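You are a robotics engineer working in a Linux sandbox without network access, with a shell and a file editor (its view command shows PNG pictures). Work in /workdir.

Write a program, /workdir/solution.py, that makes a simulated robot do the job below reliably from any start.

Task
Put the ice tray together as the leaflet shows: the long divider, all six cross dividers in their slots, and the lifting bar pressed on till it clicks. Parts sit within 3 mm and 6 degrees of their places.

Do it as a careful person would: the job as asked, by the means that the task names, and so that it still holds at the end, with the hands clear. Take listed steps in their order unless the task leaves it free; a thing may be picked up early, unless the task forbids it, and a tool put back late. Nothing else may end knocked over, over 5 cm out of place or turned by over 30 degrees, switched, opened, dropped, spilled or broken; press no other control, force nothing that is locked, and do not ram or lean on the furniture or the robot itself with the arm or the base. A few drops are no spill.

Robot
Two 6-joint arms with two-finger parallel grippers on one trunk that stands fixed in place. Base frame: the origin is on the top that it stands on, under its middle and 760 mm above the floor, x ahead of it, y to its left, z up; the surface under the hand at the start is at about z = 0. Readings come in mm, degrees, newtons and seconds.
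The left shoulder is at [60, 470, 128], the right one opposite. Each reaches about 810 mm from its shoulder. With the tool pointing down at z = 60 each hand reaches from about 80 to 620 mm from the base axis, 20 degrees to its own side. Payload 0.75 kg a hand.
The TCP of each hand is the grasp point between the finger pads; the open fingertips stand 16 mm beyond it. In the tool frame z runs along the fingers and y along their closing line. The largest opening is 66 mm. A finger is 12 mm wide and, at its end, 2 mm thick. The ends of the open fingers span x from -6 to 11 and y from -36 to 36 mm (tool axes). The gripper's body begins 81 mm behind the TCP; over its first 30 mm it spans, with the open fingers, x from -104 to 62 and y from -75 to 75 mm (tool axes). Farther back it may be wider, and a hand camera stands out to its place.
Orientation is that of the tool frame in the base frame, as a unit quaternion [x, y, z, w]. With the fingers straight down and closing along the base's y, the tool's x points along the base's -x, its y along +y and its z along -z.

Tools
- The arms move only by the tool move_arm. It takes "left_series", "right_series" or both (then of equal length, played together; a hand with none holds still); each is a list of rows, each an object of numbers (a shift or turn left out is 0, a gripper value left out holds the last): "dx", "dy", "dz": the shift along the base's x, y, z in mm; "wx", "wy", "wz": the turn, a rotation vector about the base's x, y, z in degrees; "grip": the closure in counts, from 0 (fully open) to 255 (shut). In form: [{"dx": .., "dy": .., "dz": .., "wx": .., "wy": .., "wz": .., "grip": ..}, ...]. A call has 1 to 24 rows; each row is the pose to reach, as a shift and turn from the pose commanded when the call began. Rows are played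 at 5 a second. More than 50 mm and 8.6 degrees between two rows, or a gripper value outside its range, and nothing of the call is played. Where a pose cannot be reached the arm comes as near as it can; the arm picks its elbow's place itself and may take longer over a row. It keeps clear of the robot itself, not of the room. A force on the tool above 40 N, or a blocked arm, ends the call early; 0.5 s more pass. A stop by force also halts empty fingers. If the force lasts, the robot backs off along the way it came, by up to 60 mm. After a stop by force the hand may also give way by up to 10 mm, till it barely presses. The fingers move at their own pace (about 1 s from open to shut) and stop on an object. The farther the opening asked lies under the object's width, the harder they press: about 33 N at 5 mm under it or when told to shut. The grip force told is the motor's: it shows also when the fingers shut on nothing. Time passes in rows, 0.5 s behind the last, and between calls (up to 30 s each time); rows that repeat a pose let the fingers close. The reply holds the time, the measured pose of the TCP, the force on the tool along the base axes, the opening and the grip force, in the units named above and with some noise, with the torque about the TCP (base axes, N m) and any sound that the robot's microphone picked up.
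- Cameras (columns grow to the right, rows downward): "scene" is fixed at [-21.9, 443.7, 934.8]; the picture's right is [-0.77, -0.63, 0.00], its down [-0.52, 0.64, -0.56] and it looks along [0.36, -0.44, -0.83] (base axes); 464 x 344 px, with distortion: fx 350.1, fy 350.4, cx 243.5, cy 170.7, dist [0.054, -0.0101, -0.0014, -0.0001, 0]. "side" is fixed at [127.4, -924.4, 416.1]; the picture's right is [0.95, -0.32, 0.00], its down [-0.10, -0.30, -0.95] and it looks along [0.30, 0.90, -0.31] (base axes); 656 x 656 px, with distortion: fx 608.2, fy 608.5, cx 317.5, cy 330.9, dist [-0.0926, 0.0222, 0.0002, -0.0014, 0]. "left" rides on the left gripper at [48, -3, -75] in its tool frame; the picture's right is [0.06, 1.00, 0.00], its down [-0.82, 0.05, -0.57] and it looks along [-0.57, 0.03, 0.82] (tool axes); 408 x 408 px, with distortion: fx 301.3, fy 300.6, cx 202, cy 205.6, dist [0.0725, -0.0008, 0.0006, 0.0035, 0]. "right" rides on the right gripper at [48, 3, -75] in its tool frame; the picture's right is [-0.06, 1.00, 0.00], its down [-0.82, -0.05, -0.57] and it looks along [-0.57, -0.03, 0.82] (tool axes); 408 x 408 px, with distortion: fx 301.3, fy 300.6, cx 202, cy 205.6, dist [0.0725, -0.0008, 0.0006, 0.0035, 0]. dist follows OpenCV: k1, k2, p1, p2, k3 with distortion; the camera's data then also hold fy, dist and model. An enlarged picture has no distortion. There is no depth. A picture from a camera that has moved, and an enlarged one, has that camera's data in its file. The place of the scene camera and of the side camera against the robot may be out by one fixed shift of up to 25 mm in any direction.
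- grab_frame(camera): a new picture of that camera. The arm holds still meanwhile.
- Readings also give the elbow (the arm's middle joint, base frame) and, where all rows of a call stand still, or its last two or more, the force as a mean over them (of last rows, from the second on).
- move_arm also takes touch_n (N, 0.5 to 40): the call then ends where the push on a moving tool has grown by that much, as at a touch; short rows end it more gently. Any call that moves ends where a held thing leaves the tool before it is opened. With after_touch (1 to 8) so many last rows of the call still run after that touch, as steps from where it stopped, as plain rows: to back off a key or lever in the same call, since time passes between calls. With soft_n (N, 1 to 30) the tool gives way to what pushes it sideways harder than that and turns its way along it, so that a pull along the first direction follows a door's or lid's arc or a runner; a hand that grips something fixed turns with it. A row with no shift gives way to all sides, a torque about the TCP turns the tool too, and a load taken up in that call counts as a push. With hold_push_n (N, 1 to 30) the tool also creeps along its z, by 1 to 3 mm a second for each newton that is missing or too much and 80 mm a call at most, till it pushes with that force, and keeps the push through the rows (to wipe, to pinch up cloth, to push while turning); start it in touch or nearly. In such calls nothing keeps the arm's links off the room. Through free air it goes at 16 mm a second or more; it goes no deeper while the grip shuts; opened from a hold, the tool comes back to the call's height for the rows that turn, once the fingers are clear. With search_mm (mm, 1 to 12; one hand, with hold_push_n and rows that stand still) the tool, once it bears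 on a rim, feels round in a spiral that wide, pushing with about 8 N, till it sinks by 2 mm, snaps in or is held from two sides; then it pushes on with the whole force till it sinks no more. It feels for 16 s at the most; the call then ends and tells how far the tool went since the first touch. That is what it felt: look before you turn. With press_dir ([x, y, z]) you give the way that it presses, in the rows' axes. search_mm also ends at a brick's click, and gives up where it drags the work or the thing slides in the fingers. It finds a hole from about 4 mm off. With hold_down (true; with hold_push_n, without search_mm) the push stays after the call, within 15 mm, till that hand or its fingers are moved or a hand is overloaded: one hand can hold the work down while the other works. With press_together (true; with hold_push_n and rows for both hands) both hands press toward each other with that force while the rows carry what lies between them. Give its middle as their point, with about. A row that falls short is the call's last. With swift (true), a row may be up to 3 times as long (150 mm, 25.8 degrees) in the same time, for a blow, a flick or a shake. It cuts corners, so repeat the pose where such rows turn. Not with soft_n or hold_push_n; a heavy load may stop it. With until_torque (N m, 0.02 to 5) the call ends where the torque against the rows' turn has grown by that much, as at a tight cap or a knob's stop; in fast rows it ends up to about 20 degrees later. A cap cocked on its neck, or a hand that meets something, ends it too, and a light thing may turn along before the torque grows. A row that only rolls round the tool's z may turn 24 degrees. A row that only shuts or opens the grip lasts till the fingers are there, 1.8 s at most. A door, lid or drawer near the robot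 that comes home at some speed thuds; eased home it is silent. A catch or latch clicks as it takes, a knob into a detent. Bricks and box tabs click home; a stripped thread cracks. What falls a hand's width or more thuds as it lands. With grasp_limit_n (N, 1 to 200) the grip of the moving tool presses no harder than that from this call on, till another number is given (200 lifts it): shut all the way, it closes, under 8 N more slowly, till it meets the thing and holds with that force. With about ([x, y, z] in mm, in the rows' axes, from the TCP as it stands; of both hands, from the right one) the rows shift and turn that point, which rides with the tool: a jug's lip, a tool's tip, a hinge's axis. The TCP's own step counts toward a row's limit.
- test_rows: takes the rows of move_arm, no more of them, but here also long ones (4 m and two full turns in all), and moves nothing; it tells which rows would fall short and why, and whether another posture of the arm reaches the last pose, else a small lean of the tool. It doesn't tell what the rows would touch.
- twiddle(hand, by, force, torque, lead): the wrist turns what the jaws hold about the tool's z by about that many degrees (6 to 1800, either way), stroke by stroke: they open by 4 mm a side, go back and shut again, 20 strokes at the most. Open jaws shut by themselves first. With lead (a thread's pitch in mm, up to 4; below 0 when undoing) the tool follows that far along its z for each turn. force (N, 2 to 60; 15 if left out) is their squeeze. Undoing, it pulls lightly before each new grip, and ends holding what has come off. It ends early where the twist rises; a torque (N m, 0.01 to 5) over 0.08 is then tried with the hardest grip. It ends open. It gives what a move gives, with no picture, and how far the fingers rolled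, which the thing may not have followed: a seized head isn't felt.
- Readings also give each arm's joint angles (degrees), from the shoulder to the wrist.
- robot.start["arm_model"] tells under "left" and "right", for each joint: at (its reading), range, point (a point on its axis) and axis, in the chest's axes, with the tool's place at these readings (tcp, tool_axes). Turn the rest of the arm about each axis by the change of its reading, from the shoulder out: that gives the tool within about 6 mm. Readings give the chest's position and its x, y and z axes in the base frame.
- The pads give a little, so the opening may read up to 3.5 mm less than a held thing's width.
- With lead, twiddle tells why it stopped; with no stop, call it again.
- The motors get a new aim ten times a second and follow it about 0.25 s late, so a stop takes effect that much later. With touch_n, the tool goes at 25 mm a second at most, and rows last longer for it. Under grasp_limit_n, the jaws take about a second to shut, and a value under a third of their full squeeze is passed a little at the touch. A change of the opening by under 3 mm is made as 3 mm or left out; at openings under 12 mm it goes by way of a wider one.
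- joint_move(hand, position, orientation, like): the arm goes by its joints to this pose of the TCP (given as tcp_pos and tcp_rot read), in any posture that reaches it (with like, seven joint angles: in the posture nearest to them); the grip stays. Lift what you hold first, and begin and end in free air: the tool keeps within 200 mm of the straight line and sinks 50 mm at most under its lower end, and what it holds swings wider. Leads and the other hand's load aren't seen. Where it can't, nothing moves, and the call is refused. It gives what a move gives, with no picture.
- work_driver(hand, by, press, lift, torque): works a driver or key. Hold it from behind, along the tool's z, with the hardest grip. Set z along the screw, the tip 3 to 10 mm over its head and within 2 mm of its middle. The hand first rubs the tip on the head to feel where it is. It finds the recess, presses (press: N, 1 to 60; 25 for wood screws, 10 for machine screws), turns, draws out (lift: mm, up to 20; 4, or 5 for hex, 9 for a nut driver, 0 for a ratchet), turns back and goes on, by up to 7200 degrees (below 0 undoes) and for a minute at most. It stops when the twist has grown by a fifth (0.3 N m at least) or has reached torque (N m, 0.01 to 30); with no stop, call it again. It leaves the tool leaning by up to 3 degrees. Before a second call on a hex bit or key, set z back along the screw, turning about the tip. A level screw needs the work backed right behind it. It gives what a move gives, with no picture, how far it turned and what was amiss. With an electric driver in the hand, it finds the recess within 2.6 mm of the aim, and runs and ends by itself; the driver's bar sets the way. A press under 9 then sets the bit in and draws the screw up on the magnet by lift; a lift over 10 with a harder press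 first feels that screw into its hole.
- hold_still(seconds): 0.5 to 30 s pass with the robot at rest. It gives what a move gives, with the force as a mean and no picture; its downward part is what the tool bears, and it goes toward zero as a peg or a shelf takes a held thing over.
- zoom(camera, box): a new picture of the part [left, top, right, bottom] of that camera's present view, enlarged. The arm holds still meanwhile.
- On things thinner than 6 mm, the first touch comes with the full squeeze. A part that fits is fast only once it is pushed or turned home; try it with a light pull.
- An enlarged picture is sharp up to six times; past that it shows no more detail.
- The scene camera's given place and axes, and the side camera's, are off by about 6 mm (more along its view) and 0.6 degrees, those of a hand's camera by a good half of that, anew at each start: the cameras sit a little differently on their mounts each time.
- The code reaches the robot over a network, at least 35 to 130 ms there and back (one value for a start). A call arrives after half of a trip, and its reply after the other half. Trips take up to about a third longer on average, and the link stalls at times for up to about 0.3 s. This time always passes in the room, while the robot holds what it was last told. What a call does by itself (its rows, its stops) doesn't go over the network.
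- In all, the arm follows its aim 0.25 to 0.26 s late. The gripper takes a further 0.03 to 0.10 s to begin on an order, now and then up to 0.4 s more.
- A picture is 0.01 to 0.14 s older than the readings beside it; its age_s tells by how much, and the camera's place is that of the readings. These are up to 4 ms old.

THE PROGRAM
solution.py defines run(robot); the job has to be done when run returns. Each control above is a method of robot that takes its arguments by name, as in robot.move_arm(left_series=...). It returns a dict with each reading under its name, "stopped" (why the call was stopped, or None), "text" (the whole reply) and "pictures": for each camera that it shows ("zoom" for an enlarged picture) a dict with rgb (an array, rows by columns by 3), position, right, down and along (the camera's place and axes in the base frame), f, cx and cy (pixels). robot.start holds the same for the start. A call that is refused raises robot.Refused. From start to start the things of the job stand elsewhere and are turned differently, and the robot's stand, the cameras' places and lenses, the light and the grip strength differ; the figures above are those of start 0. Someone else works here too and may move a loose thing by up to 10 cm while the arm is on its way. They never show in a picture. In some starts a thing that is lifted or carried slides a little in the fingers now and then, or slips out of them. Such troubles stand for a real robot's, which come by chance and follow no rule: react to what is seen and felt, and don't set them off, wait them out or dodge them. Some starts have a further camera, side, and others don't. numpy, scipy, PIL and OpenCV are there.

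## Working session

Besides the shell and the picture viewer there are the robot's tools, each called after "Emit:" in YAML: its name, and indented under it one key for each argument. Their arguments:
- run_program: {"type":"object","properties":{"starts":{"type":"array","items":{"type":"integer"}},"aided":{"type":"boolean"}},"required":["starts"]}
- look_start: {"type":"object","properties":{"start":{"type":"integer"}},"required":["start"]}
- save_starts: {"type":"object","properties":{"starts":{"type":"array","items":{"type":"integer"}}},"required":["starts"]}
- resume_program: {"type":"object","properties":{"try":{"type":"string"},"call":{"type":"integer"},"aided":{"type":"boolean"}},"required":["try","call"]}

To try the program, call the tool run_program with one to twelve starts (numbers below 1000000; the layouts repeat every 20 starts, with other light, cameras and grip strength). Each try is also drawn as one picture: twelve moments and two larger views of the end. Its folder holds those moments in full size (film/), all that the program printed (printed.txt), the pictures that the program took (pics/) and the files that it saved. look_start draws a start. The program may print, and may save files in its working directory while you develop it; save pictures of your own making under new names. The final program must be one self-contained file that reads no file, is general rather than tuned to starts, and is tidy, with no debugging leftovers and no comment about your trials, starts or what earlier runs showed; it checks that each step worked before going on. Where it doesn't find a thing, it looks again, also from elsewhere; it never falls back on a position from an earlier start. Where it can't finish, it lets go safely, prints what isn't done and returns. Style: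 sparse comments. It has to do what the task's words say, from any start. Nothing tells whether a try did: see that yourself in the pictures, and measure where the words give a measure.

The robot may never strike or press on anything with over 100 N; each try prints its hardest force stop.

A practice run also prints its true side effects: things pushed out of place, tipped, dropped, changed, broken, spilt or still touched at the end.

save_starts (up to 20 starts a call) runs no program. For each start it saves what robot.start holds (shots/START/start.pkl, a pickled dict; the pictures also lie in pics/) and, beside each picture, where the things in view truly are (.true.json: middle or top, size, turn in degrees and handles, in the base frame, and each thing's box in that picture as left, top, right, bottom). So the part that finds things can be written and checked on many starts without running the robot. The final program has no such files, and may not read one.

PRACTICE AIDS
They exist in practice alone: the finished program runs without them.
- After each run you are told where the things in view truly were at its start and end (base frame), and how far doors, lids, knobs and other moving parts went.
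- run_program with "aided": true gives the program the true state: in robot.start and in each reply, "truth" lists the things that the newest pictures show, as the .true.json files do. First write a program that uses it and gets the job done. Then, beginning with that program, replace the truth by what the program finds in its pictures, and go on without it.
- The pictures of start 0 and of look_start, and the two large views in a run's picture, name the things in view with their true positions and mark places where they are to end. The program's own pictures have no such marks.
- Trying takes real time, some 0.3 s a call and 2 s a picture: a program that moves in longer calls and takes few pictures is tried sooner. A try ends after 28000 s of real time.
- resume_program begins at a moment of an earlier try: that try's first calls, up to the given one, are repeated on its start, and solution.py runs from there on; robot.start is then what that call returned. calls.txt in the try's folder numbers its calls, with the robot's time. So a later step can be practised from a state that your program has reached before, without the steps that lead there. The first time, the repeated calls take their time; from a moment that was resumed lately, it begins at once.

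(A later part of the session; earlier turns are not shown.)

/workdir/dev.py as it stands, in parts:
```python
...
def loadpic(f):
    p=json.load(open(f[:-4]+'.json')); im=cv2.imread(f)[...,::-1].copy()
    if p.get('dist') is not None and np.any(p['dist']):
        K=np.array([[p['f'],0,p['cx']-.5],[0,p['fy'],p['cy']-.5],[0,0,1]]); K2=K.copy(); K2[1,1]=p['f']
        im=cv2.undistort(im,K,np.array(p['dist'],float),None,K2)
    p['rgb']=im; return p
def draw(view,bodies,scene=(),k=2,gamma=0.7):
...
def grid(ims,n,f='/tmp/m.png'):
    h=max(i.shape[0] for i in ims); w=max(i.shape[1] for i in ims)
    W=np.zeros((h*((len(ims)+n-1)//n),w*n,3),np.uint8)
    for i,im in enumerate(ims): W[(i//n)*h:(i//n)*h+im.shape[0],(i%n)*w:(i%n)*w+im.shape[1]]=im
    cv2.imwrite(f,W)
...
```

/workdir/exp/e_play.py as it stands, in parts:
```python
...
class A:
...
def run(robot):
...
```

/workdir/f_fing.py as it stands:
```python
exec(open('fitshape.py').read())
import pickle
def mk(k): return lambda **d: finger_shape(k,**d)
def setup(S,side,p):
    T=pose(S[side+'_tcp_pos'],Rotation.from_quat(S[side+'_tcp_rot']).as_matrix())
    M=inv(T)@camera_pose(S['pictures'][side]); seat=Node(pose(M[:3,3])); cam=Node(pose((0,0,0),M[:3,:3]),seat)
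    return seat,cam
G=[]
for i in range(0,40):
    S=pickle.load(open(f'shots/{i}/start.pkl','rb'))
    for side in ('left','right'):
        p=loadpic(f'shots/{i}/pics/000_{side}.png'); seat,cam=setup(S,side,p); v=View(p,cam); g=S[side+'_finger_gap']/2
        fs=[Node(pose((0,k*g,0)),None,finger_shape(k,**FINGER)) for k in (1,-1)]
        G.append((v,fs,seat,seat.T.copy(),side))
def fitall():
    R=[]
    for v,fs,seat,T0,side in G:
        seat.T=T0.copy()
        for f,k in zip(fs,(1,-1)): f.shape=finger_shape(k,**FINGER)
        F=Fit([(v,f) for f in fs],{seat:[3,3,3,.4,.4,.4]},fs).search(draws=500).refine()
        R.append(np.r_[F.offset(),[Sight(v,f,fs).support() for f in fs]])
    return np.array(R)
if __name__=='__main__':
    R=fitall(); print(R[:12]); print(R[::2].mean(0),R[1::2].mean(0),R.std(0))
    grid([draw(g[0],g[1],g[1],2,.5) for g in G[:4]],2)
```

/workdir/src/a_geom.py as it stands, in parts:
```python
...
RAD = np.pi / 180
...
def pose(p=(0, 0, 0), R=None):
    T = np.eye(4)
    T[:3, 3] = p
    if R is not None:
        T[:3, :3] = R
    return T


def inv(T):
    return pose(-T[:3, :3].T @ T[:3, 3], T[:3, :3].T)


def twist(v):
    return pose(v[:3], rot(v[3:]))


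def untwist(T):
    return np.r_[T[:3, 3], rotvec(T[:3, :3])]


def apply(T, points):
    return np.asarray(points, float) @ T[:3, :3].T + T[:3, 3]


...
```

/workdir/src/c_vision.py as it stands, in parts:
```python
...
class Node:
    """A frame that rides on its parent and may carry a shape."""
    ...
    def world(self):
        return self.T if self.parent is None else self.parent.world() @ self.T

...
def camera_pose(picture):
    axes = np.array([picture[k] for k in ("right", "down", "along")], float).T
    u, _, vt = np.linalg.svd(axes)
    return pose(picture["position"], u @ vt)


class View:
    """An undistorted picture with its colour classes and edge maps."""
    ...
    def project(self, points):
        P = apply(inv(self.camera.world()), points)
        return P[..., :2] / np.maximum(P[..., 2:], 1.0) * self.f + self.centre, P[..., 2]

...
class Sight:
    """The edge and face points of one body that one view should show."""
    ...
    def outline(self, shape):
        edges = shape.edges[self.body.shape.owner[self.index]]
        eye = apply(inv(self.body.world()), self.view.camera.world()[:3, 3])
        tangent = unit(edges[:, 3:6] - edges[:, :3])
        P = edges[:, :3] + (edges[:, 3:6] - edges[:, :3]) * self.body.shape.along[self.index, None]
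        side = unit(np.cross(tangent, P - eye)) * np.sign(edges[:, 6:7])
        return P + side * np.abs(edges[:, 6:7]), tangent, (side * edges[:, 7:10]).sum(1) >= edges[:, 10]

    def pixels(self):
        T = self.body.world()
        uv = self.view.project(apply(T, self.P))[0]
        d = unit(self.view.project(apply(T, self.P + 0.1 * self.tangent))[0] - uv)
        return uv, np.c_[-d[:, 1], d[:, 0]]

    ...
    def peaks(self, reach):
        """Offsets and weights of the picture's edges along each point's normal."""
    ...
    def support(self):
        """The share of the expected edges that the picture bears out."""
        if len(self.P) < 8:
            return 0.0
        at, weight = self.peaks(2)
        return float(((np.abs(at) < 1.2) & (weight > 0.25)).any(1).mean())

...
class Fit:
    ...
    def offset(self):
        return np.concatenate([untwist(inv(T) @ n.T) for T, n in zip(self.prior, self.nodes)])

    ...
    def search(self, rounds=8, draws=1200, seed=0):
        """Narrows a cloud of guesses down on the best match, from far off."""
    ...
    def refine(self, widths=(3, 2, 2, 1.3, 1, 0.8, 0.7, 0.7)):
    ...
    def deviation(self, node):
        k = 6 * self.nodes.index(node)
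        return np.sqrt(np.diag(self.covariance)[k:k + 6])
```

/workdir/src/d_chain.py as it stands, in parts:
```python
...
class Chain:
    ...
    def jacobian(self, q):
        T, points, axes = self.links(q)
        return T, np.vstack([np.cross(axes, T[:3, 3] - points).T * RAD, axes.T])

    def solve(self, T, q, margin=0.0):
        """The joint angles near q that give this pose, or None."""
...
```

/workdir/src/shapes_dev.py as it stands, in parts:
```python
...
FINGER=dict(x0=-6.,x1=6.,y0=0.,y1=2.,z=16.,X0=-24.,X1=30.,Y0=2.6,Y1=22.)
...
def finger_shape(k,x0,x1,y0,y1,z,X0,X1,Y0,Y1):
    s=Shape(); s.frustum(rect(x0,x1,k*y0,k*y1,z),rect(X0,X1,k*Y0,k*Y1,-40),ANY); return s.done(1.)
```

View /tmp/m.png

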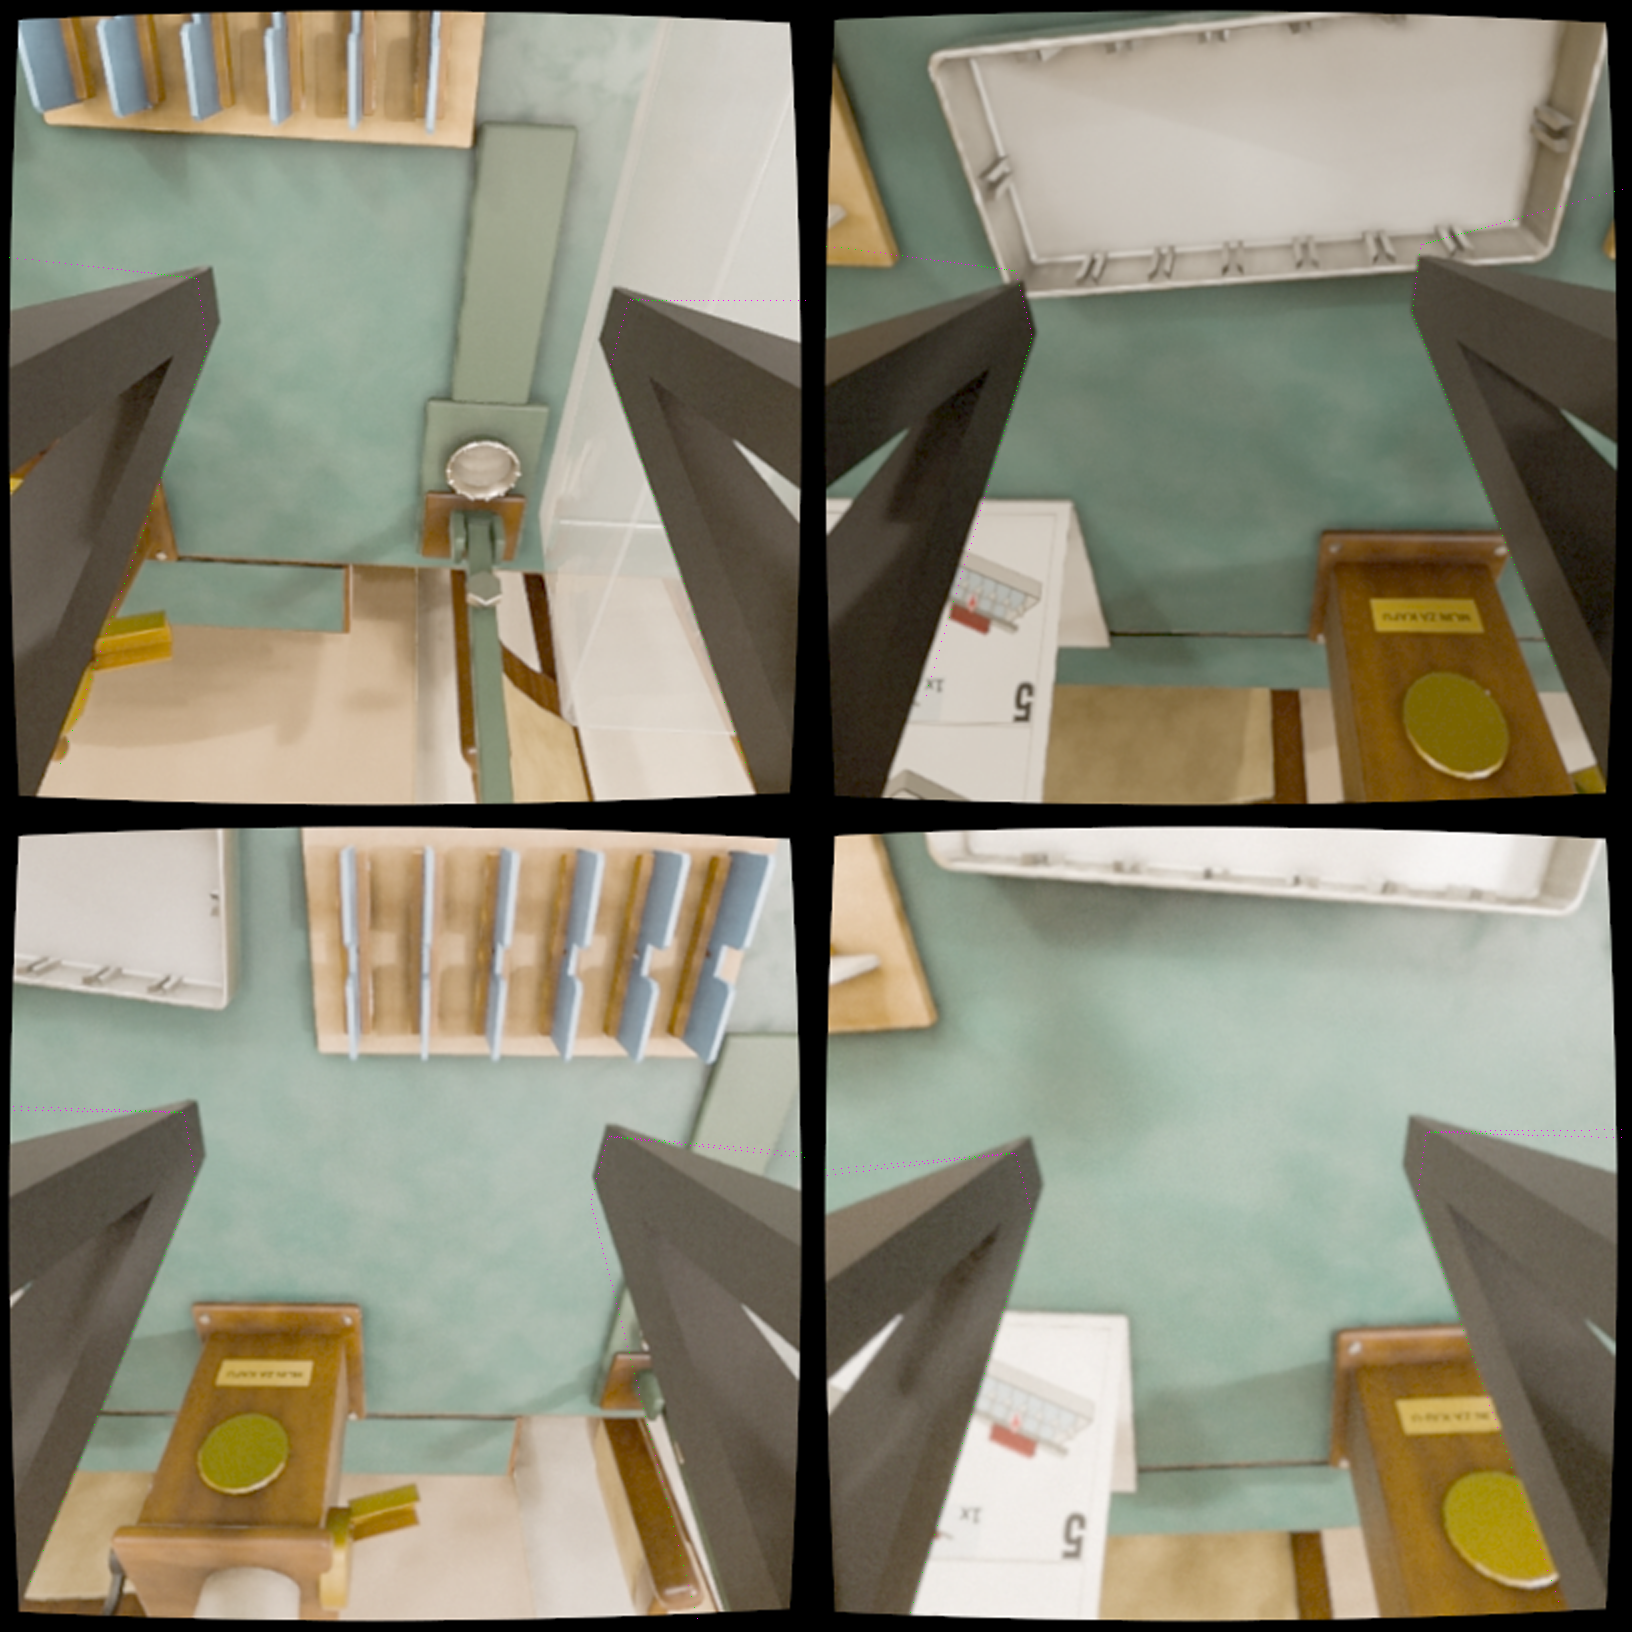

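```bash
cd /workdir; cat > f_fing2.py <<'EOF'
__name__='x'
exec(open('f_fing.py').read())
FINGER.update(X1=20.,Y1=24.,X0=-26.)
G=G[:40]
for it in range(3):
    R=fitall(); print(R[::2].mean(0),R[1::2].mean(0),R.std(0))
    good=[g for g,r in zip(G,R) if r[6:].min()>np.percentile(R[:,6:].min(1),30)]
    # shared parameters for both fingers
    names='x0 x1 y0 y1 X0 X1 Y0 Y1'.split(); sg=np.array([2,2,.5,.5,6,6,2,6.])
    for width in (3,2,2,1.5,1,1):
        H=np.diag(1/sg**2); gr=np.zeros(len(names))
        for v,fs,seat,T0,side in good:
            sig=np.array([3,3,3,.4,.4,.4]); A=np.zeros((6+len(names),)*2); b=np.zeros(6+len(names)); A[:6,:6]=np.diag(sig**-2.); b[:6]=-untwist(inv(T0)@seat.T)/sig**2
            for f,k in zip(fs,(1,-1)):
                f.shape=finger_shape(k,**FINGER); s=Sight(v,f,fs,300)
                at,weight=s.peaks(int(2.5*width+1)); weight=weight*np.exp(-.5*(at/width)**2); tot=weight.sum(1)
                res=(weight*at).sum(1)/np.maximum(tot,1e-9); w=tot/(tot+.25)*.2/(0.5*width)**2; uv,nr=s.pixels()
                J=np.zeros((len(uv),6+len(names))); J[:,:6]=(s.jacobian([seat],s.P)*nr[:,:,None]).sum(1)
                for j,n in enumerate(names):
                    P=s.outline(finger_shape(k,**{**FINGER,n:FINGER[n]+.02}))[0]; J[:,6+j]=((v.project(apply(f.world(),P))[0]-uv)*nr).sum(1)/.02
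                A+=J.T@(J*w[:,None]); b+=J.T@(w*res)
            Ai=np.linalg.inv(A[:6,:6]); H+=A[6:,6:]-A[6:,:6]@Ai@A[:6,6:]; gr+=b[6:]-A[6:,:6]@Ai@b[:6]; v._sol=(Ai,b[:6],A[:6,6:])
        st=np.linalg.solve(H,gr)
        for n,d in zip(names,st): FINGER[n]+=d
        for v,fs,seat,T0,side in good: Ai,b,B=v._sol; seat.T=seat.T@twist(Ai@(b-B@st))
    print({k:round(float(x),2) for k,x in FINGER.items()},np.sqrt(np.diag(np.linalg.inv(H))))
R=fitall(); print(R); print(R[::2].mean(0),R[1::2].mean(0),R.std(0))
grid([draw(g[0],g[1],g[1],2,.5) for g in G[:4]],2)
EOF
python f_fing2.py
```

```text
[-0.77  0.74  2.84  0.05 -1.34  0.06  0.63  0.64] [-1.34  0.01  3.88  0.07 -0.82  0.    0.54  0.59] [2.96 2.57 2.26 0.84 0.92 0.35 0.11 0.07]
{'x0': -0.73, 'x1': 7.94, 'y0': 0.29, 'y1': 1.8, 'z': 16.0, 'X0': -23.44, 'X1': 20.93, 'Y0': 2.19, 'Y1': 21.1} [0.58 0.56 0.18 0.2  1.18 0.59 0.47 0.84]
[-0.04  0.91 -0.5   0.31 -0.1   0.08  0.72  0.73] [ 0.34 -0.73  0.69 -0.39 -0.07 -0.06  0.61  0.64] [2.63 2.2  3.51 0.44 0.3  0.29 0.11 0.1 ]
{'x0': -0.55, 'x1': 7.99, 'y0': 0.31, 'y1': 1.76, 'z': 16.0, 'X0': -29.46, 'X1': 19.24, 'Y0': 5.14, 'Y1': 26.41} [0.58 0.56 0.18 0.2  1.18 0.6  0.48 0.86]
[-0.26  0.66 -0.78  0.19  0.09  0.03  0.69  0.71] [ 0.24 -0.45  0.35 -0.24  0.07 -0.01  0.59  0.63] [2.88 2.38 3.63 0.35 0.26 0.27 0.11 0.08]
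{'x0': -0.54, 'x1': 8.01, 'y0': 0.24, 'y1': 1.7, 'z': 16.0, 'X0': -32.62, 'X1': 18.31, 'Y0': 6.89, 'Y1': 29.68} [0.58 0.56 0.18 0.2  1.2  0.6  0.49 0.88]
[[-1.3  -0.84 -3.59 -0.04 -0.14  0.54  0.65  0.73]
 [-1.81  1.65 -5.52  0.71 -0.    0.69  0.42  0.44]
 [ 1.32  2.09  0.37  0.39  0.03  0.12  0.75  0.66]
 [ 7.03 -0.85 -4.94 -0.26 -0.28 -0.09  0.72  0.68]
 [-4.32  4.28  0.52 -0.24  0.51  0.08  0.68  0.61]
 [-1.35 -0.42  4.51 -0.09 -0.18 -0.14  0.37  0.41]
 [ 0.92  0.11 -2.33 -0.07  0.64 -0.24  0.64  0.71]
 [-0.39 -1.44  2.64 -0.23  0.24  0.09  0.44  0.64]
 [-2.08 -2.28  1.66  0.02 -0.17  0.21  0.64  0.71]
 [ 1.86 -2.02 -4.34 -0.43  0.22  0.41  0.5   0.55]
 [ 7.16  4.66 -1.07  0.29 -0.04  0.23  0.83  0.67]
 [ 3.45  1.42 -0.48 -0.42 -0.05  0.06  0.47  0.63]
 [-2.09  3.8   1.31  0.22 -0.18  0.11  0.61  0.72]
 [-1.5  -0.77  2.64  0.14  0.11 -0.17  0.65  0.69]
 [-6.32  1.45  1.67  0.5   0.54  0.07  0.66  0.67]
 [-3.29  0.38  2.03 -0.17  0.08  0.08  0.61  0.7 ]
 [-3.28 -5.51  0.98 -0.32 -0.16 -0.33  0.62  0.82]
 [-0.8   2.91  1.93 -0.13  0.1  -0.03  0.63  0.62]
 [-2.41  0.27 -3.41  0.34  0.37 -0.07  0.5   0.66]
 [ 0.95  1.23  1.18 -0.45 -0.28 -0.49  0.67  0.63]
 [ 1.19 -3.42  1.34  0.44 -0.32  0.15  0.77  0.78]
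 [ 0.03  0.32  0.82 -0.55 -0.25 -0.05  0.75  0.68]
 [-1.8   6.22 -0.52  0.63  0.38 -0.16  0.76  0.65]
 [-2.11 -2.37  5.46 -0.3   0.07 -0.1   0.62  0.69]
 [ 5.31 -1.27  2.06 -0.04  0.05  0.05  0.66  0.72]
 [ 0.28  0.63 -2.94 -0.13  0.53 -0.35  0.45  0.63]
 [ 1.04  1.76  0.1  -0.16 -0.27 -0.18  0.66  0.77]
 [ 2.84 -3.65 -7.31  0.21  0.03 -0.56  0.6   0.57]
 [ 4.17 -1.18 -7.89 -0.18 -0.01  0.04  0.77  0.76]
 [ 0.48 -0.29 -0.86 -0.31  0.29  0.39  0.69  0.65]
 [ 3.21 -2.68 -3.51  0.03  0.53  0.06  0.64  0.77]
 [-1.09 -3.38  4.56 -0.32 -0.03 -0.1   0.61  0.61]
 [-0.49  1.9   2.16  0.37 -0.41  0.14  0.74  0.63]
 [-1.5  -2.21  3.63 -0.29  0.1   0.6   0.65  0.77]
 [-0.16  1.85 -3.87  0.17  0.11 -0.06  0.72  0.72]
 [-2.31  3.05  7.89 -0.11 -0.04 -0.    0.64  0.58]
 [-0.41  1.09 -3.16  0.23  0.66 -0.54  0.64  0.74]
 [ 3.09 -0.15 -4.51 -0.49  0.07  0.1   0.57  0.7 ]
 [-6.76 -0.94  5.69  0.35  0.06  0.15  0.73  0.7 ]
 [ 0.52 -0.97  4.09 -0.06  0.21 -0.28  0.75  0.62]]
[-0.36  0.57 -0.57  0.15  0.11  0.02  0.68  0.71] [ 0.22 -0.35  0.52 -0.18  0.05  0.    0.59  0.62] [3.01 2.44 3.63 0.32 0.27 0.28 0.1  0.08]
```

```bash
cd /workdir; sed -i 's/^FINGER=.*/FINGER=dict(x0=-.55,x1=8.,y0=.28,y1=1.75,z=16.,X0=-25.,X1=20.4,Y0=2.9,Y1=23.)/' src/shapes_dev.py; cat > /tmp/c.py <<'EOF'
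exec(open('dev.py').read())
import pickle
S=pickle.load(open('shots/0/start.pkl','rb')); side='right'
T=pose(S[side+'_tcp_pos'],Rotation.from_quat(S[side+'_tcp_rot']).as_matrix()); M=inv(T)@camera_pose(S['pictures'][side])
ims=[]
for n,g in (('003',66.1),('005',39.9),('008',14.1),('010',0)):
    seat=Node(pose(M[:3,3])); cam=Node(pose((0,0,0),M[:3,:3]),seat)
    v=View(loadpic(f'runs/007_start0/pics/{n}_zoom.png'),cam); fs=[Node(pose((0,k*g/2,0)),None,finger_shape(k,**FINGER)) for k in (1,-1)]
    F=Fit([(v,f) for f in fs],{seat:[3,3,3,.3,.3,.3]},fs).search(draws=600).refine(); print(F.offset(),F.deviation(seat))
    ims.append(draw(v,fs,fs,2,.5))
grid(ims,2)
for st in (0,2):
    S=pickle.load(open(f'shots/{st}/start.pkl','rb')); ch=Chain(S['arm_model']['left'],np.array([0,0,128.]))
    L=pickle.load(open(f'runs/010_start{st}/log.pkl','rb'))[1:]
    E=np.array([c-q for _,c,q,_,_ in L]); TAU=[]
    for _,c,q,_,F in L:
        J=ch.jacobian(q)[1]; TAU.append(J[:3].T@F[:3]/RAD/1000+J[3:].T@F[3:])
    TAU=np.array(TAU)
    for j in range(6):
        a,b=np.polyfit(E[:,j],TAU[:,j],1); print(st,j,'Nm/deg',round(a,3),'off',round(b,2),'corr',np.corrcoef(E[:,j],TAU[:,j])[0,1].round(2),'tau range',TAU[:,j].min().round(2),TAU[:,j].max().round(2))
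    print(ch.jacobian(L[0][2])[1],L[0][2])
EOF
python /tmp/c.py
```

```text
[-1.24 -0.52 -5.76 -0.22 -0.24  0.2 ] [0.1  0.25 0.12 0.11 0.07 0.07]
[-3.55 -1.1   0.83 -1.05 -0.18  0.13] [0.09 0.16 0.22 0.09 0.07 0.07]
[-3.19 -1.71 -1.94 -0.55  0.15 -0.54] [0.14 0.17 0.33 0.08 0.06 0.09]
[-3.17 -0.09 -2.51  0.01  0.5   0.23] [1.06 0.15 2.68 0.07 0.06 0.09]
0 0 Nm/deg -0.447 off 0.03 corr -0.31 tau range -0.46 0.7
0 1 Nm/deg -0.226 off -0.17 corr -0.28 tau range -1.08 1.25
0 2 Nm/deg -1.408 off -0.5 corr -0.57 tau range -1.67 1.8
0 3 Nm/deg -0.058 off 0.01 corr -0.11 tau range -0.21 0.27
0 4 Nm/deg -0.641 off 0.08 corr -0.34 tau range -1.25 1.14
0 5 Nm/deg -0.032 off -0.0 corr -0.35 tau range -0.05 0.05
[[-7.73 -0.15 -1.9  -3.09 -1.59  0.  ]
 [-3.84  0.29  3.69 -1.61  3.09  0.  ]
 [-0.   -8.63 -4.9   0.12  0.29  0.  ]
 [ 0.    0.89  0.89 -0.45  0.89  0.07]
 [ 0.    0.46  0.46  0.88  0.46 -0.06]
 [-1.    0.   -0.    0.13 -0.03  1.  ]] [62.79 33.13 64.27  1.99 87.44 63.83]
2 0 Nm/deg -0.377 off -0.01 corr -0.23 tau range -0.64 0.57
2 1 Nm/deg -0.297 off -0.33 corr -0.34 tau range -1.03 1.37
2 2 Nm/deg -1.579 off -0.37 corr -0.62 tau range -1.62 1.78
2 3 Nm/deg -0.129 off -0.01 corr -0.23 tau range -0.25 0.25
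2 4 Nm/deg -0.559 off -0.07 corr -0.3 tau range -1.23 1.07
2 5 Nm/deg -0.006 off -0.0 corr -0.07 tau range -0.06 0.04
[[-7.75 -0.17 -1.9  -3.09 -1.6  -0.  ]
 [-3.87  0.32  3.68 -1.61  3.08  0.  ]
 [-0.   -8.67 -4.89  0.11  0.3   0.  ]
 [ 0.    0.89  0.89 -0.46  0.89  0.07]
 [ 0.    0.46  0.46  0.88  0.46 -0.06]
 [-1.    0.   -0.    0.13 -0.03  1.  ]] [62.69 33.78 63.53  1.92 87.64 63.51]
```

View /tmp/m.png

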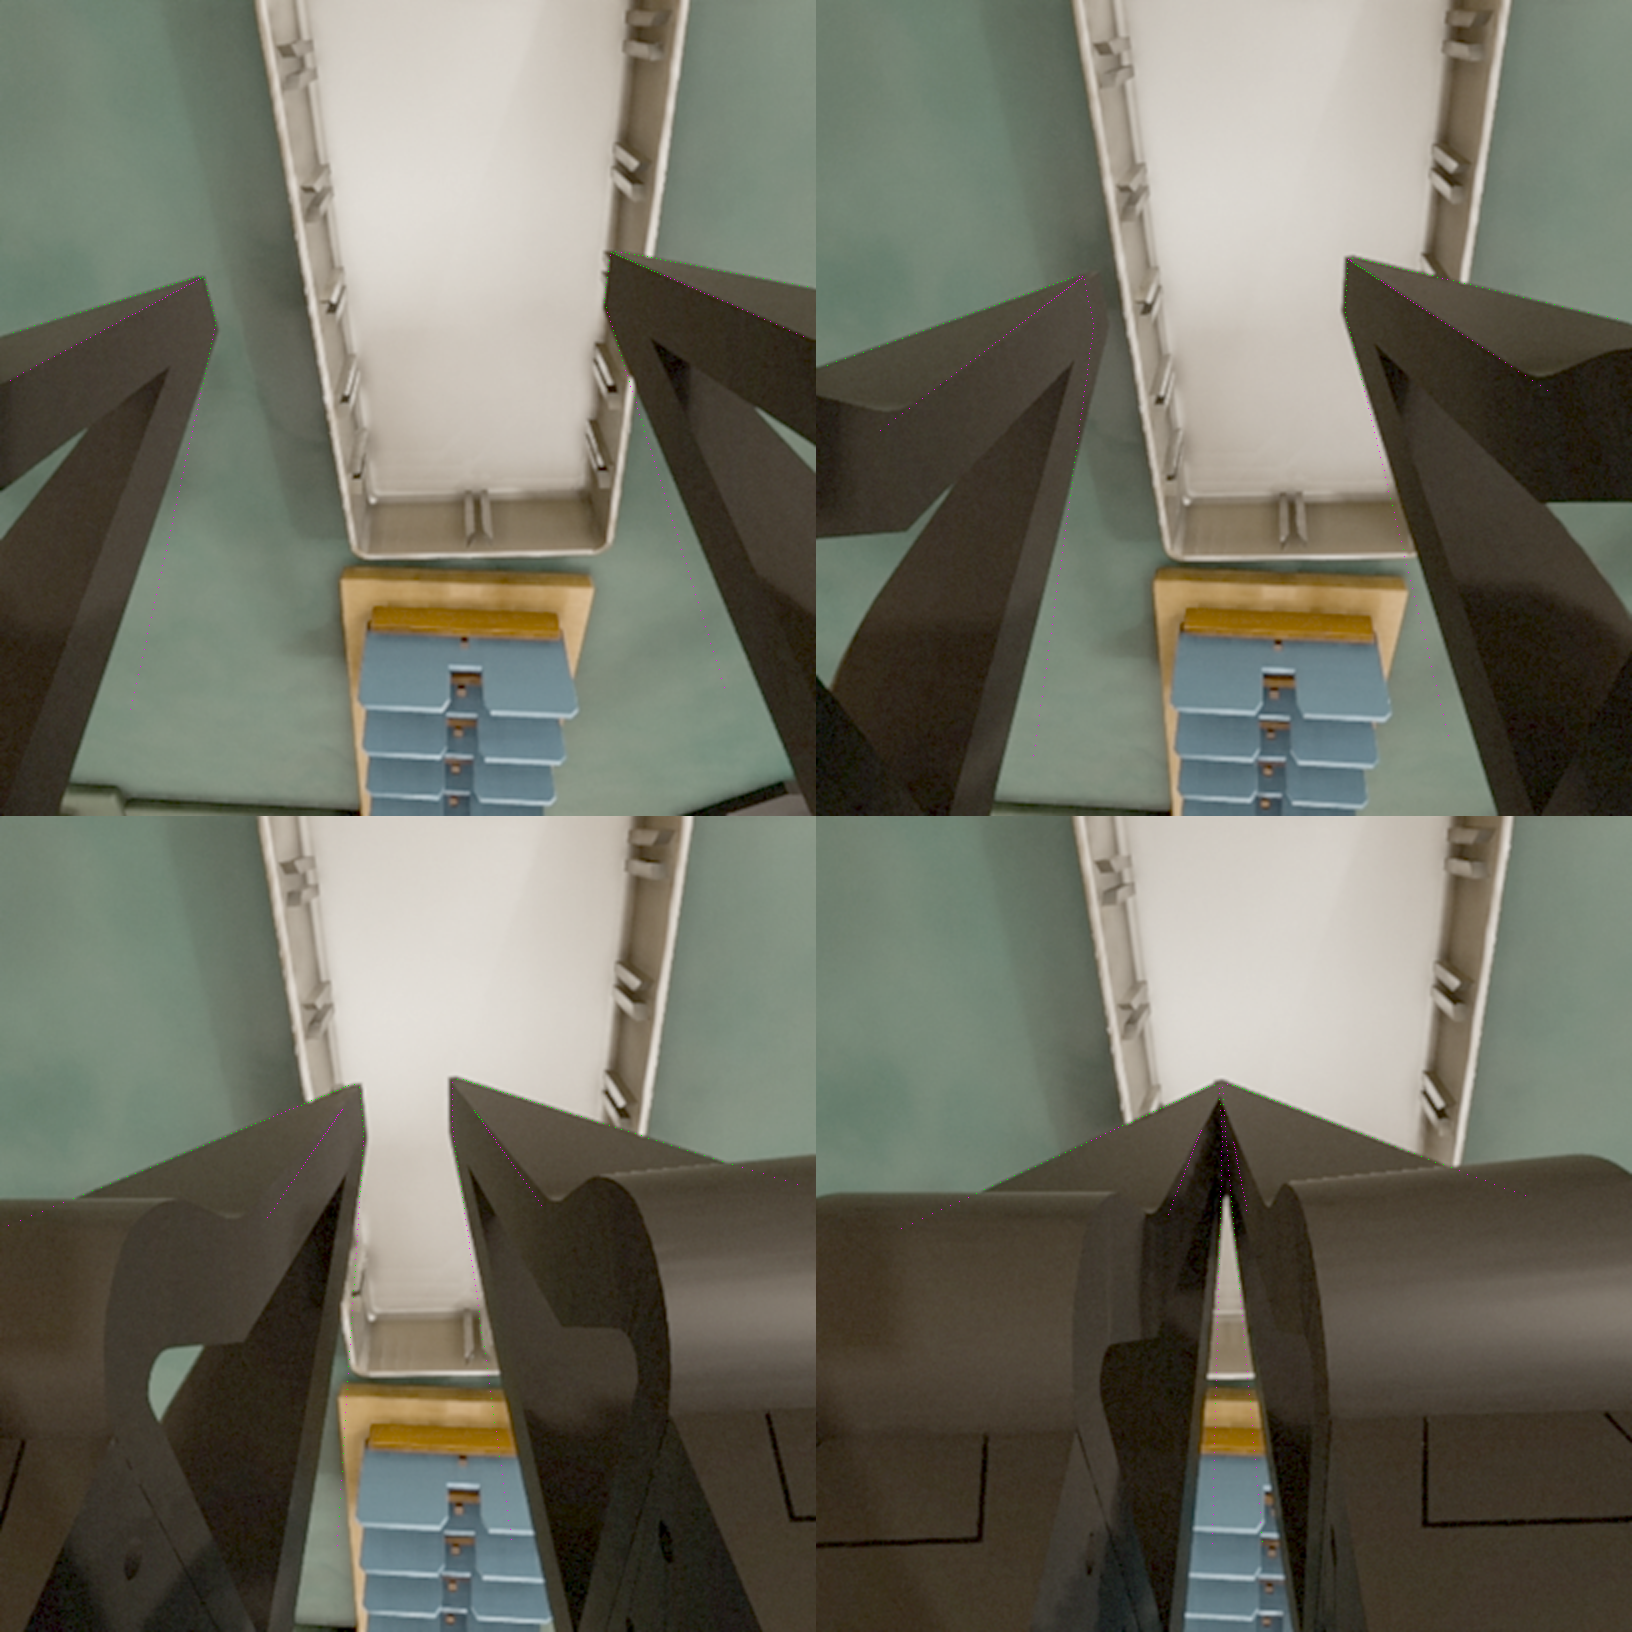

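```bash
cd /workdir; cat > /tmp/c.py <<'EOF'
exec(open('fitshape.py').read())
import pickle
S=pickle.load(open('shots/0/start.pkl','rb')); side='right'
T=pose(S[side+'_tcp_pos'],Rotation.from_quat(S[side+'_tcp_rot']).as_matrix()); M=inv(T)@camera_pose(S['pictures'][side])
seat=Node(pose(M[:3,3]+[-1.8,0,-4.5])); cam=Node(pose((0,0,0),M[:3,:3]),seat)
V=[]
for n,g in (('003',66.1),('005',39.9),('008',14.1),('010',0)):
    V.append((View(loadpic(f'runs/007_start0/pics/{n}_zoom.png'),cam),[Node(pose((0,k*g/2,0))) for k in (1,-1)]))
names='X0 X1 Y0 Y1 y0 y1 x0'.split(); sg=np.r_[[3,3,3,.3,.3,.3],6,6,2,6.,.3,.3,.3]; T0=seat.T.copy(); p0=np.array([FINGER[n] for n in names])
for width in (6,6,5,5,4,4,3,3,2,2,1.5,1,1,1,1):
    A=np.diag(sg**-2.); b=-np.r_[untwist(inv(T0)@seat.T),np.array([FINGER[n] for n in names])-p0]/sg**2
    for v,fs in V:
        for f,k in zip(fs,(1,-1)): f.shape=finger_shape(k,**FINGER)
        for f,k in zip(fs,(1,-1)):
            s=Sight(v,f,fs,300)
            at,weight=s.peaks(int(2.5*width+1)); weight=weight**2*np.exp(-.5*(at/width)**2); tot=weight.sum(1)
            res=(weight*at).sum(1)/np.maximum(tot,1e-9); w=tot/(tot+.25)*.2/(0.5*width)**2; uv,nr=s.pixels()
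            J=np.zeros((len(uv),6+len(names))); J[:,:6]=(s.jacobian([seat],s.P)*nr[:,:,None]).sum(1)
            for j,n in enumerate(names):
                P=s.outline(finger_shape(k,**{**FINGER,n:FINGER[n]+.02}))[0]; J[:,6+j]=((v.project(apply(f.world(),P))[0]-uv)*nr).sum(1)/.02
            A+=J.T@(J*w[:,None]); b+=J.T@(w*res)
    st=np.linalg.solve(A,b); seat.T=seat.T@twist(st[:6])
    for n,d in zip(names,st[6:]): FINGER[n]+=d
print({k:round(float(x),2) for k,x in FINGER.items()},untwist(inv(pose(M[:3,3]))@seat.T))
grid([draw(v,fs,fs,2,.5) for v,fs in V],2)
EOF
python /tmp/c.py
```

```text
{'x0': -1.59, 'x1': 8.0, 'y0': 0.27, 'y1': 1.05, 'z': 16.0, 'X0': -19.95, 'X1': 25.3, 'Y0': 4.77, 'Y1': 9.95} [-1.71 -0.81 -6.23 -0.27  0.13 -0.04]
```

View /tmp/m.png

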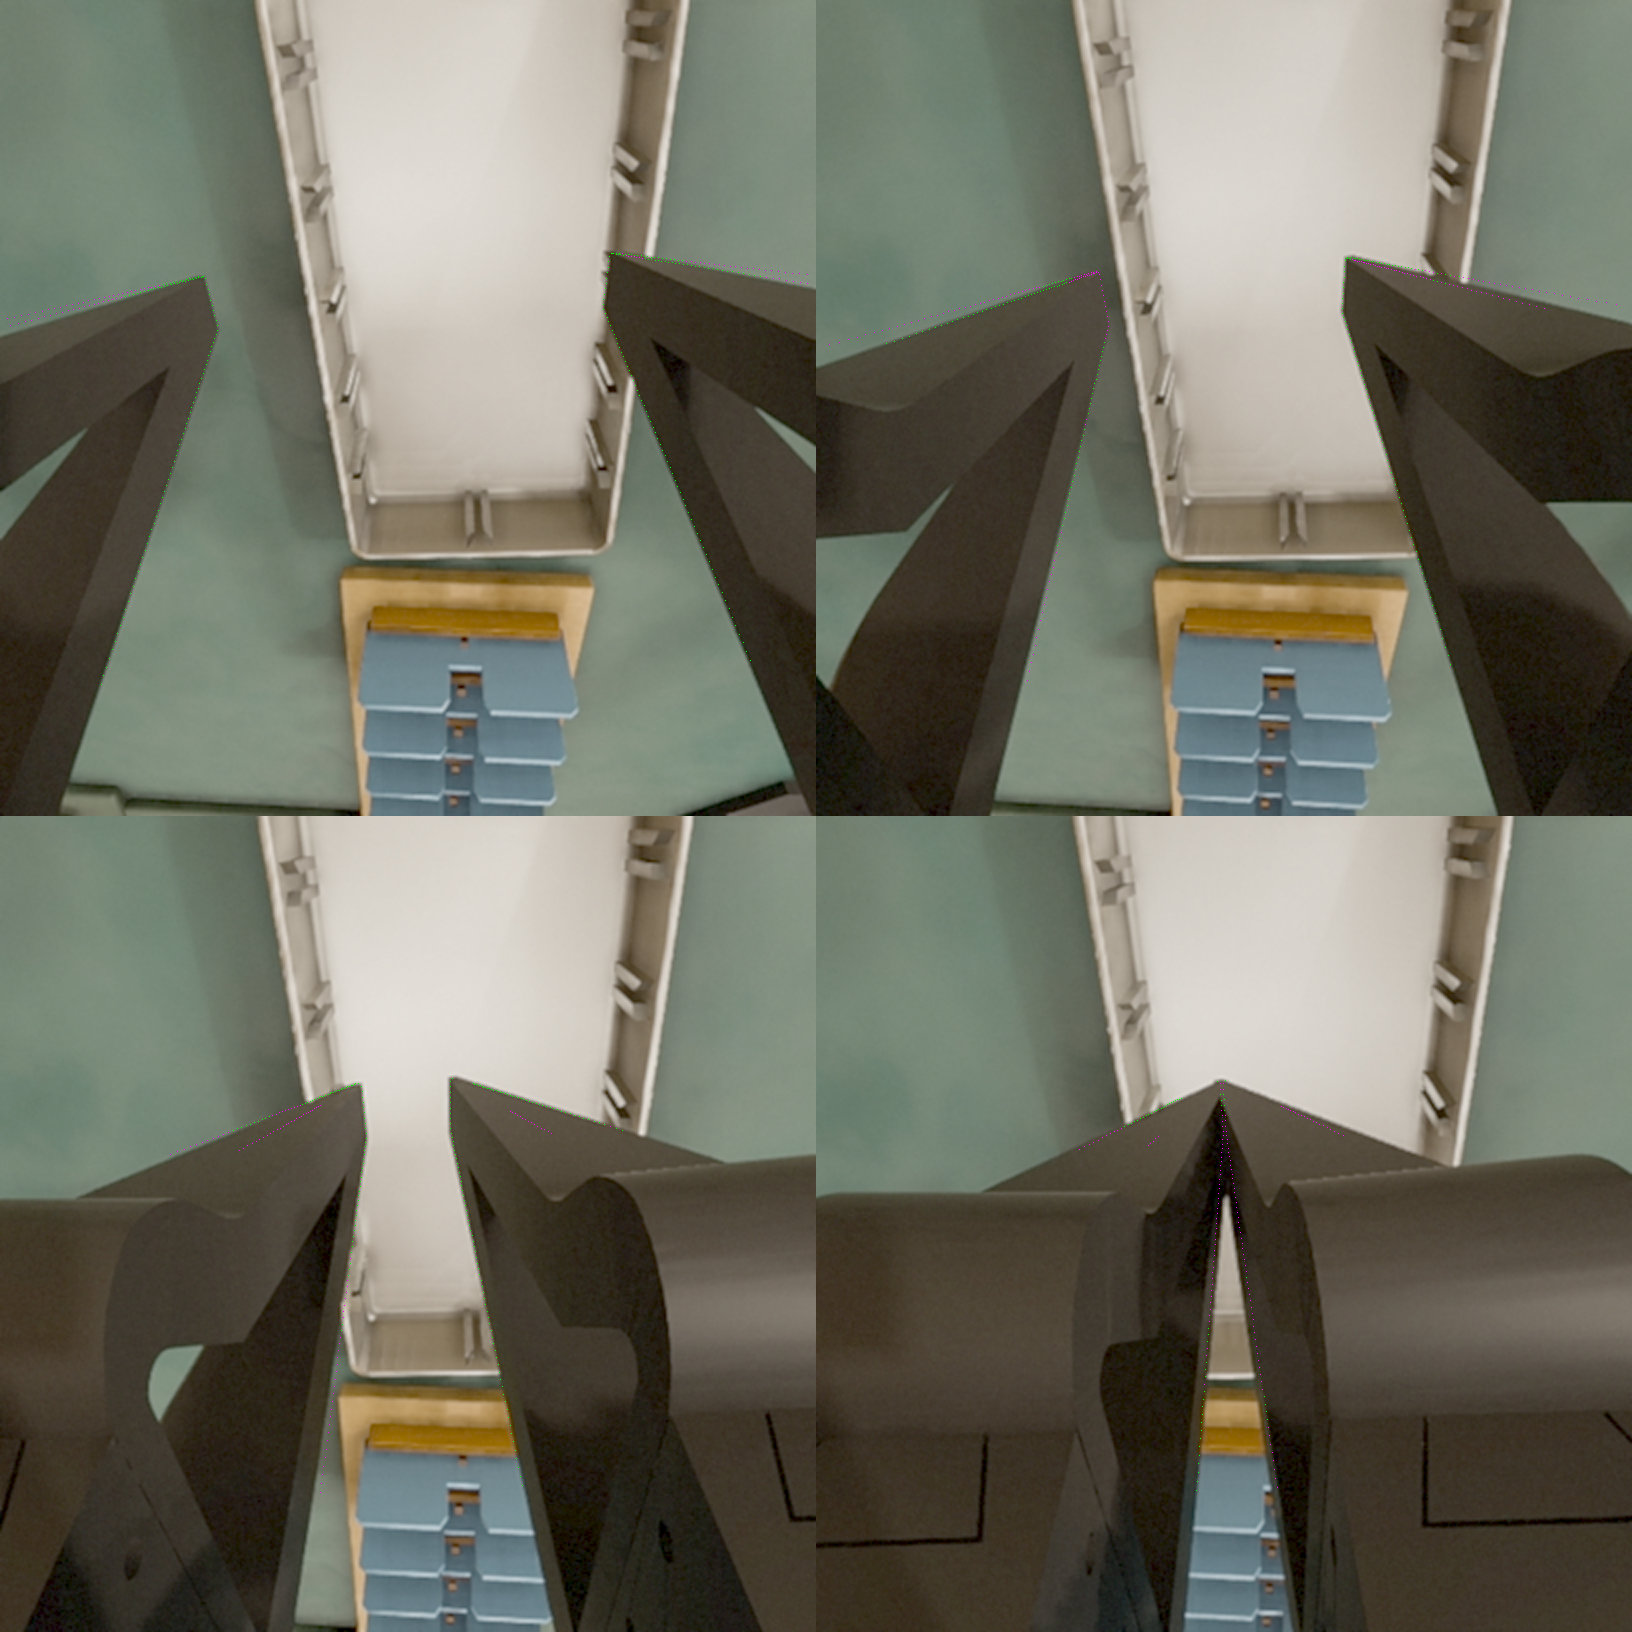

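```bash
cd /workdir; sed -i 's/^FINGER=.*/FINGER=dict(x0=-1.6,x1=8.,y0=.27,y1=1.75,z=16.,X0=-20.,X1=20.4,Y0=4.8,Y1=23.)/' src/shapes_dev.py; sed -i 's/^FINGER.update.*//; s/^G=G\[:40\]//; s/for it in range(3)/for it in range(2)/; s/sg=np.array(\[2,2,.5,.5,6,6,2,6.\])/sg=np.array([2,2,.5,.5,6,6,.01,.01])/; s/R=fitall(); print(R);/R=fitall(); print(np.sort(R[:,6:].min(1))[:10]);/' f_fing2.py; python f_fing2.py
```

```text
[ 1.02 -0.84 -0.04 -0.21 -0.48 -0.24  0.86  0.97] [-0.13  0.92  0.67  0.34 -0.12  0.36  0.83  0.81] [3.2  2.53 3.61 0.39 0.34 0.39 0.09 0.09]
{'x0': -4.47, 'x1': 6.08, 'y0': 2.17, 'y1': 4.22, 'z': 16.0, 'X0': -18.81, 'X1': 18.7, 'Y0': 4.73, 'Y1': 23.04} [0.42 0.41 0.09 0.09 0.39 0.39 0.01 0.01]
[ 0.62 -0.38 -5.56  0.08  0.01 -0.09  0.95  0.98] [-0.1   0.39 -4.37 -0.    0.02  0.21  0.83  0.92] [3.1  2.08 3.86 0.26 0.31 0.29 0.1  0.08]
{'x0': -4.41, 'x1': 6.11, 'y0': 2.04, 'y1': 4.06, 'z': 16.0, 'X0': -18.84, 'X1': 18.7, 'Y0': 4.65, 'Y1': 23.08} [0.42 0.41 0.09 0.09 0.39 0.39 0.01 0.01]
[0.58 0.65 0.65 0.66 0.68 0.69 0.69 0.7  0.71 0.72]
[ 0.5  -0.38 -5.19  0.07 -0.   -0.09  0.95  0.98] [-0.21  0.38 -4.    0.    0.01  0.21  0.83  0.91] [3.09 2.08 3.85 0.25 0.3  0.29 0.1  0.08]
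```

```bash
cd /workdir; sed -i 's/^FINGER=.*/FINGER=dict(x0=-2.2,x1=8.,y0=.6,y1=2.5,z=16.,X0=-18.5,X1=20.,Y0=4.0,Y1=23.)/' src/shapes_dev.py; sed -i 's/sg=np.array(\[2,2,.5,.5,6,6,.01,.01\])/sg=np.array([2,2,.5,.5,6,6,.3,2])/; s/for width in (3,2,2,1.5,1,1)/for width in (3,2,2,1.5,1,1,1)/' f_fing2.py; python f_fing2.py
```

```text
[ 0.22 -0.44 -1.14 -0.01  0.23 -0.13  0.94  0.98] [-0.54  0.46 -0.04  0.1   0.29  0.26  0.83  0.9 ] [3.07 2.12 3.67 0.24 0.27 0.31 0.1  0.08]
{'x0': -1.85, 'x1': 8.2, 'y0': 0.36, 'y1': 1.82, 'z': 16.0, 'X0': -13.94, 'X1': 21.28, 'Y0': 1.75, 'Y1': 20.16} [0.43 0.42 0.13 0.15 0.56 0.41 0.22 0.39]
[ 0.46  0.01 -0.65  0.18  0.05 -0.04  0.95  0.97] [-0.15 -0.    0.56 -0.1  -0.01  0.16  0.83  0.91] [2.84 1.78 3.64 0.33 0.34 0.28 0.11 0.08]
{'x0': -1.81, 'x1': 8.23, 'y0': 0.33, 'y1': 1.79, 'z': 16.0, 'X0': -13.77, 'X1': 21.35, 'Y0': 1.66, 'Y1': 20.01} [0.43 0.42 0.13 0.15 0.56 0.41 0.22 0.39]
[0.57 0.64 0.66 0.66 0.67 0.68 0.69 0.7  0.7  0.71]
[ 0.47  0.02 -0.58  0.18  0.05 -0.03  0.95  0.97] [-0.15 -0.02  0.63 -0.11 -0.01  0.16  0.83  0.92] [2.83 1.77 3.64 0.33 0.35 0.28 0.11 0.08]
```

```bash
cd /workdir; sed -i 's/^FINGER=.*/FINGER=dict(x0=-1.8,x1=8.2,y0=.33,y1=1.8,z=16.,X0=-13.8,X1=21.35,Y0=1.66,Y1=20.)/' src/shapes_dev.py; cat > /tmp/c.py <<'EOF'
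exec(open('dev.py').read())
import pickle
S=pickle.load(open('shots/0/start.pkl','rb')); side='right'
T=pose(S[side+'_tcp_pos'],Rotation.from_quat(S[side+'_tcp_rot']).as_matrix()); M=inv(T)@camera_pose(S['pictures'][side])
for n,g in (('003',66.1),('005',39.9),('008',14.1),('010',0)):
    seat=Node(pose(M[:3,3])); cam=Node(pose((0,0,0),M[:3,:3]),seat)
    v=View(loadpic(f'runs/007_start0/pics/{n}_zoom.png'),cam); fs=[Node(pose((0,k*g/2,0)),None,finger_shape(k,**FINGER)) for k in (1,-1)]
    F=Fit([(v,f) for f in fs],{seat:[3,3,3,.3,.3,.3]},fs).search(draws=600).refine(); print(F.offset(),F.deviation(seat),[Sight(v,f,fs).support() for f in fs])
# stability of the camera's given place in the tool frame within a run
for d,side in (('runs/008_start17','right'),):
    pass
import inspect,subprocess
print(subprocess.run('cat runs/010_start0/calls.txt | head -5; ls runs/010_start0; cat shots/0/pics/000_right.json',shell=True,capture_output=True,text=True).stdout)
print(S['text'])
EOF
python /tmp/c.py
```

```text
[-1.03 -0.25 -5.64 -0.1  -0.24  0.27] [0.07 0.12 0.1  0.06 0.06 0.04] [0.782051282051282, 0.6774193548387096]
[-3.22 -1.71 -0.45 -1.1   0.02 -0.11] [0.07 0.12 0.16 0.07 0.06 0.06] [0.6976744186046512, 0.3488372093023256]
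[-3.03 -1.26 -3.61 -0.44  0.5  -0.24] [0.13 0.17 0.33 0.07 0.05 0.1 ] [0.6241610738255033, 0.5833333333333334]
[-3.44 -0.26 -3.88 -0.08  1.03  0.23] [1.06 0.13 2.68 0.06 0.05 0.09] [0.5467625899280576, 0.4405594405594406]
1 5.0 s move_arm
2 6.6 s joint_move
3 8.4 s move_arm
4 9.3 s move_arm
5 10.1 s move_arm
calls.txt
film
film.png
log.pkl
pics
printed.txt
solution.py
{"position": [242.5, 4.9, 288.3], "right": [0.0559, 0.9983, -0.0145], "down": [0.8222, -0.0378, 0.5679], "along": [0.5663, -0.0436, -0.823], "f": 301.3, "cx": 202.0, "cy": 205.6, "fy": 300.6, "dist": [0.0725, -0.0008, 0.0006, 0.0035, 0], "model": "radial", "age_s": 0.042}
clock: 0.0
left_tcp_pos: [352.6, 397.6, 298.7]
left_tcp_rot: [0.001, 1.0, 0.001, -0.004]
left_contact_force: [0.7, 0.3, -0.5]
left_moment: [0.01, -0.01, 0.02]
left_finger_gap: 66.1
left_grip_force: 0.0
left_joint angles: [13.8, -9.4, 0.0, 87.0, 0.0, 102.9, 13.8]
left_elbow: [70.3, 468.0, 433.9]
right_tcp_pos: [290.0, 1.2, 213.0]
right_tcp_rot: [-0.001, 1.0, -0.007, -0.004]
right_contact_force: [-0.6, 1.3, 0.7]
right_moment: [0.01, 0.03, -0.01]
right_finger_gap: 66.1
right_grip_force: 0.0
right_joint angles: [63.9, 42.2, 0.0, 27.8, 0.2, 111.0, 63.8]
right_elbow: [167.9, -249.0, 310.1]
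chest position: [0.0, 0.0, 128.0]
chest axes: [[1.0, -0.0002, 0.0], [0.0002, 1.0, 0.0], [0.0, 0.0, 1.0]]
```

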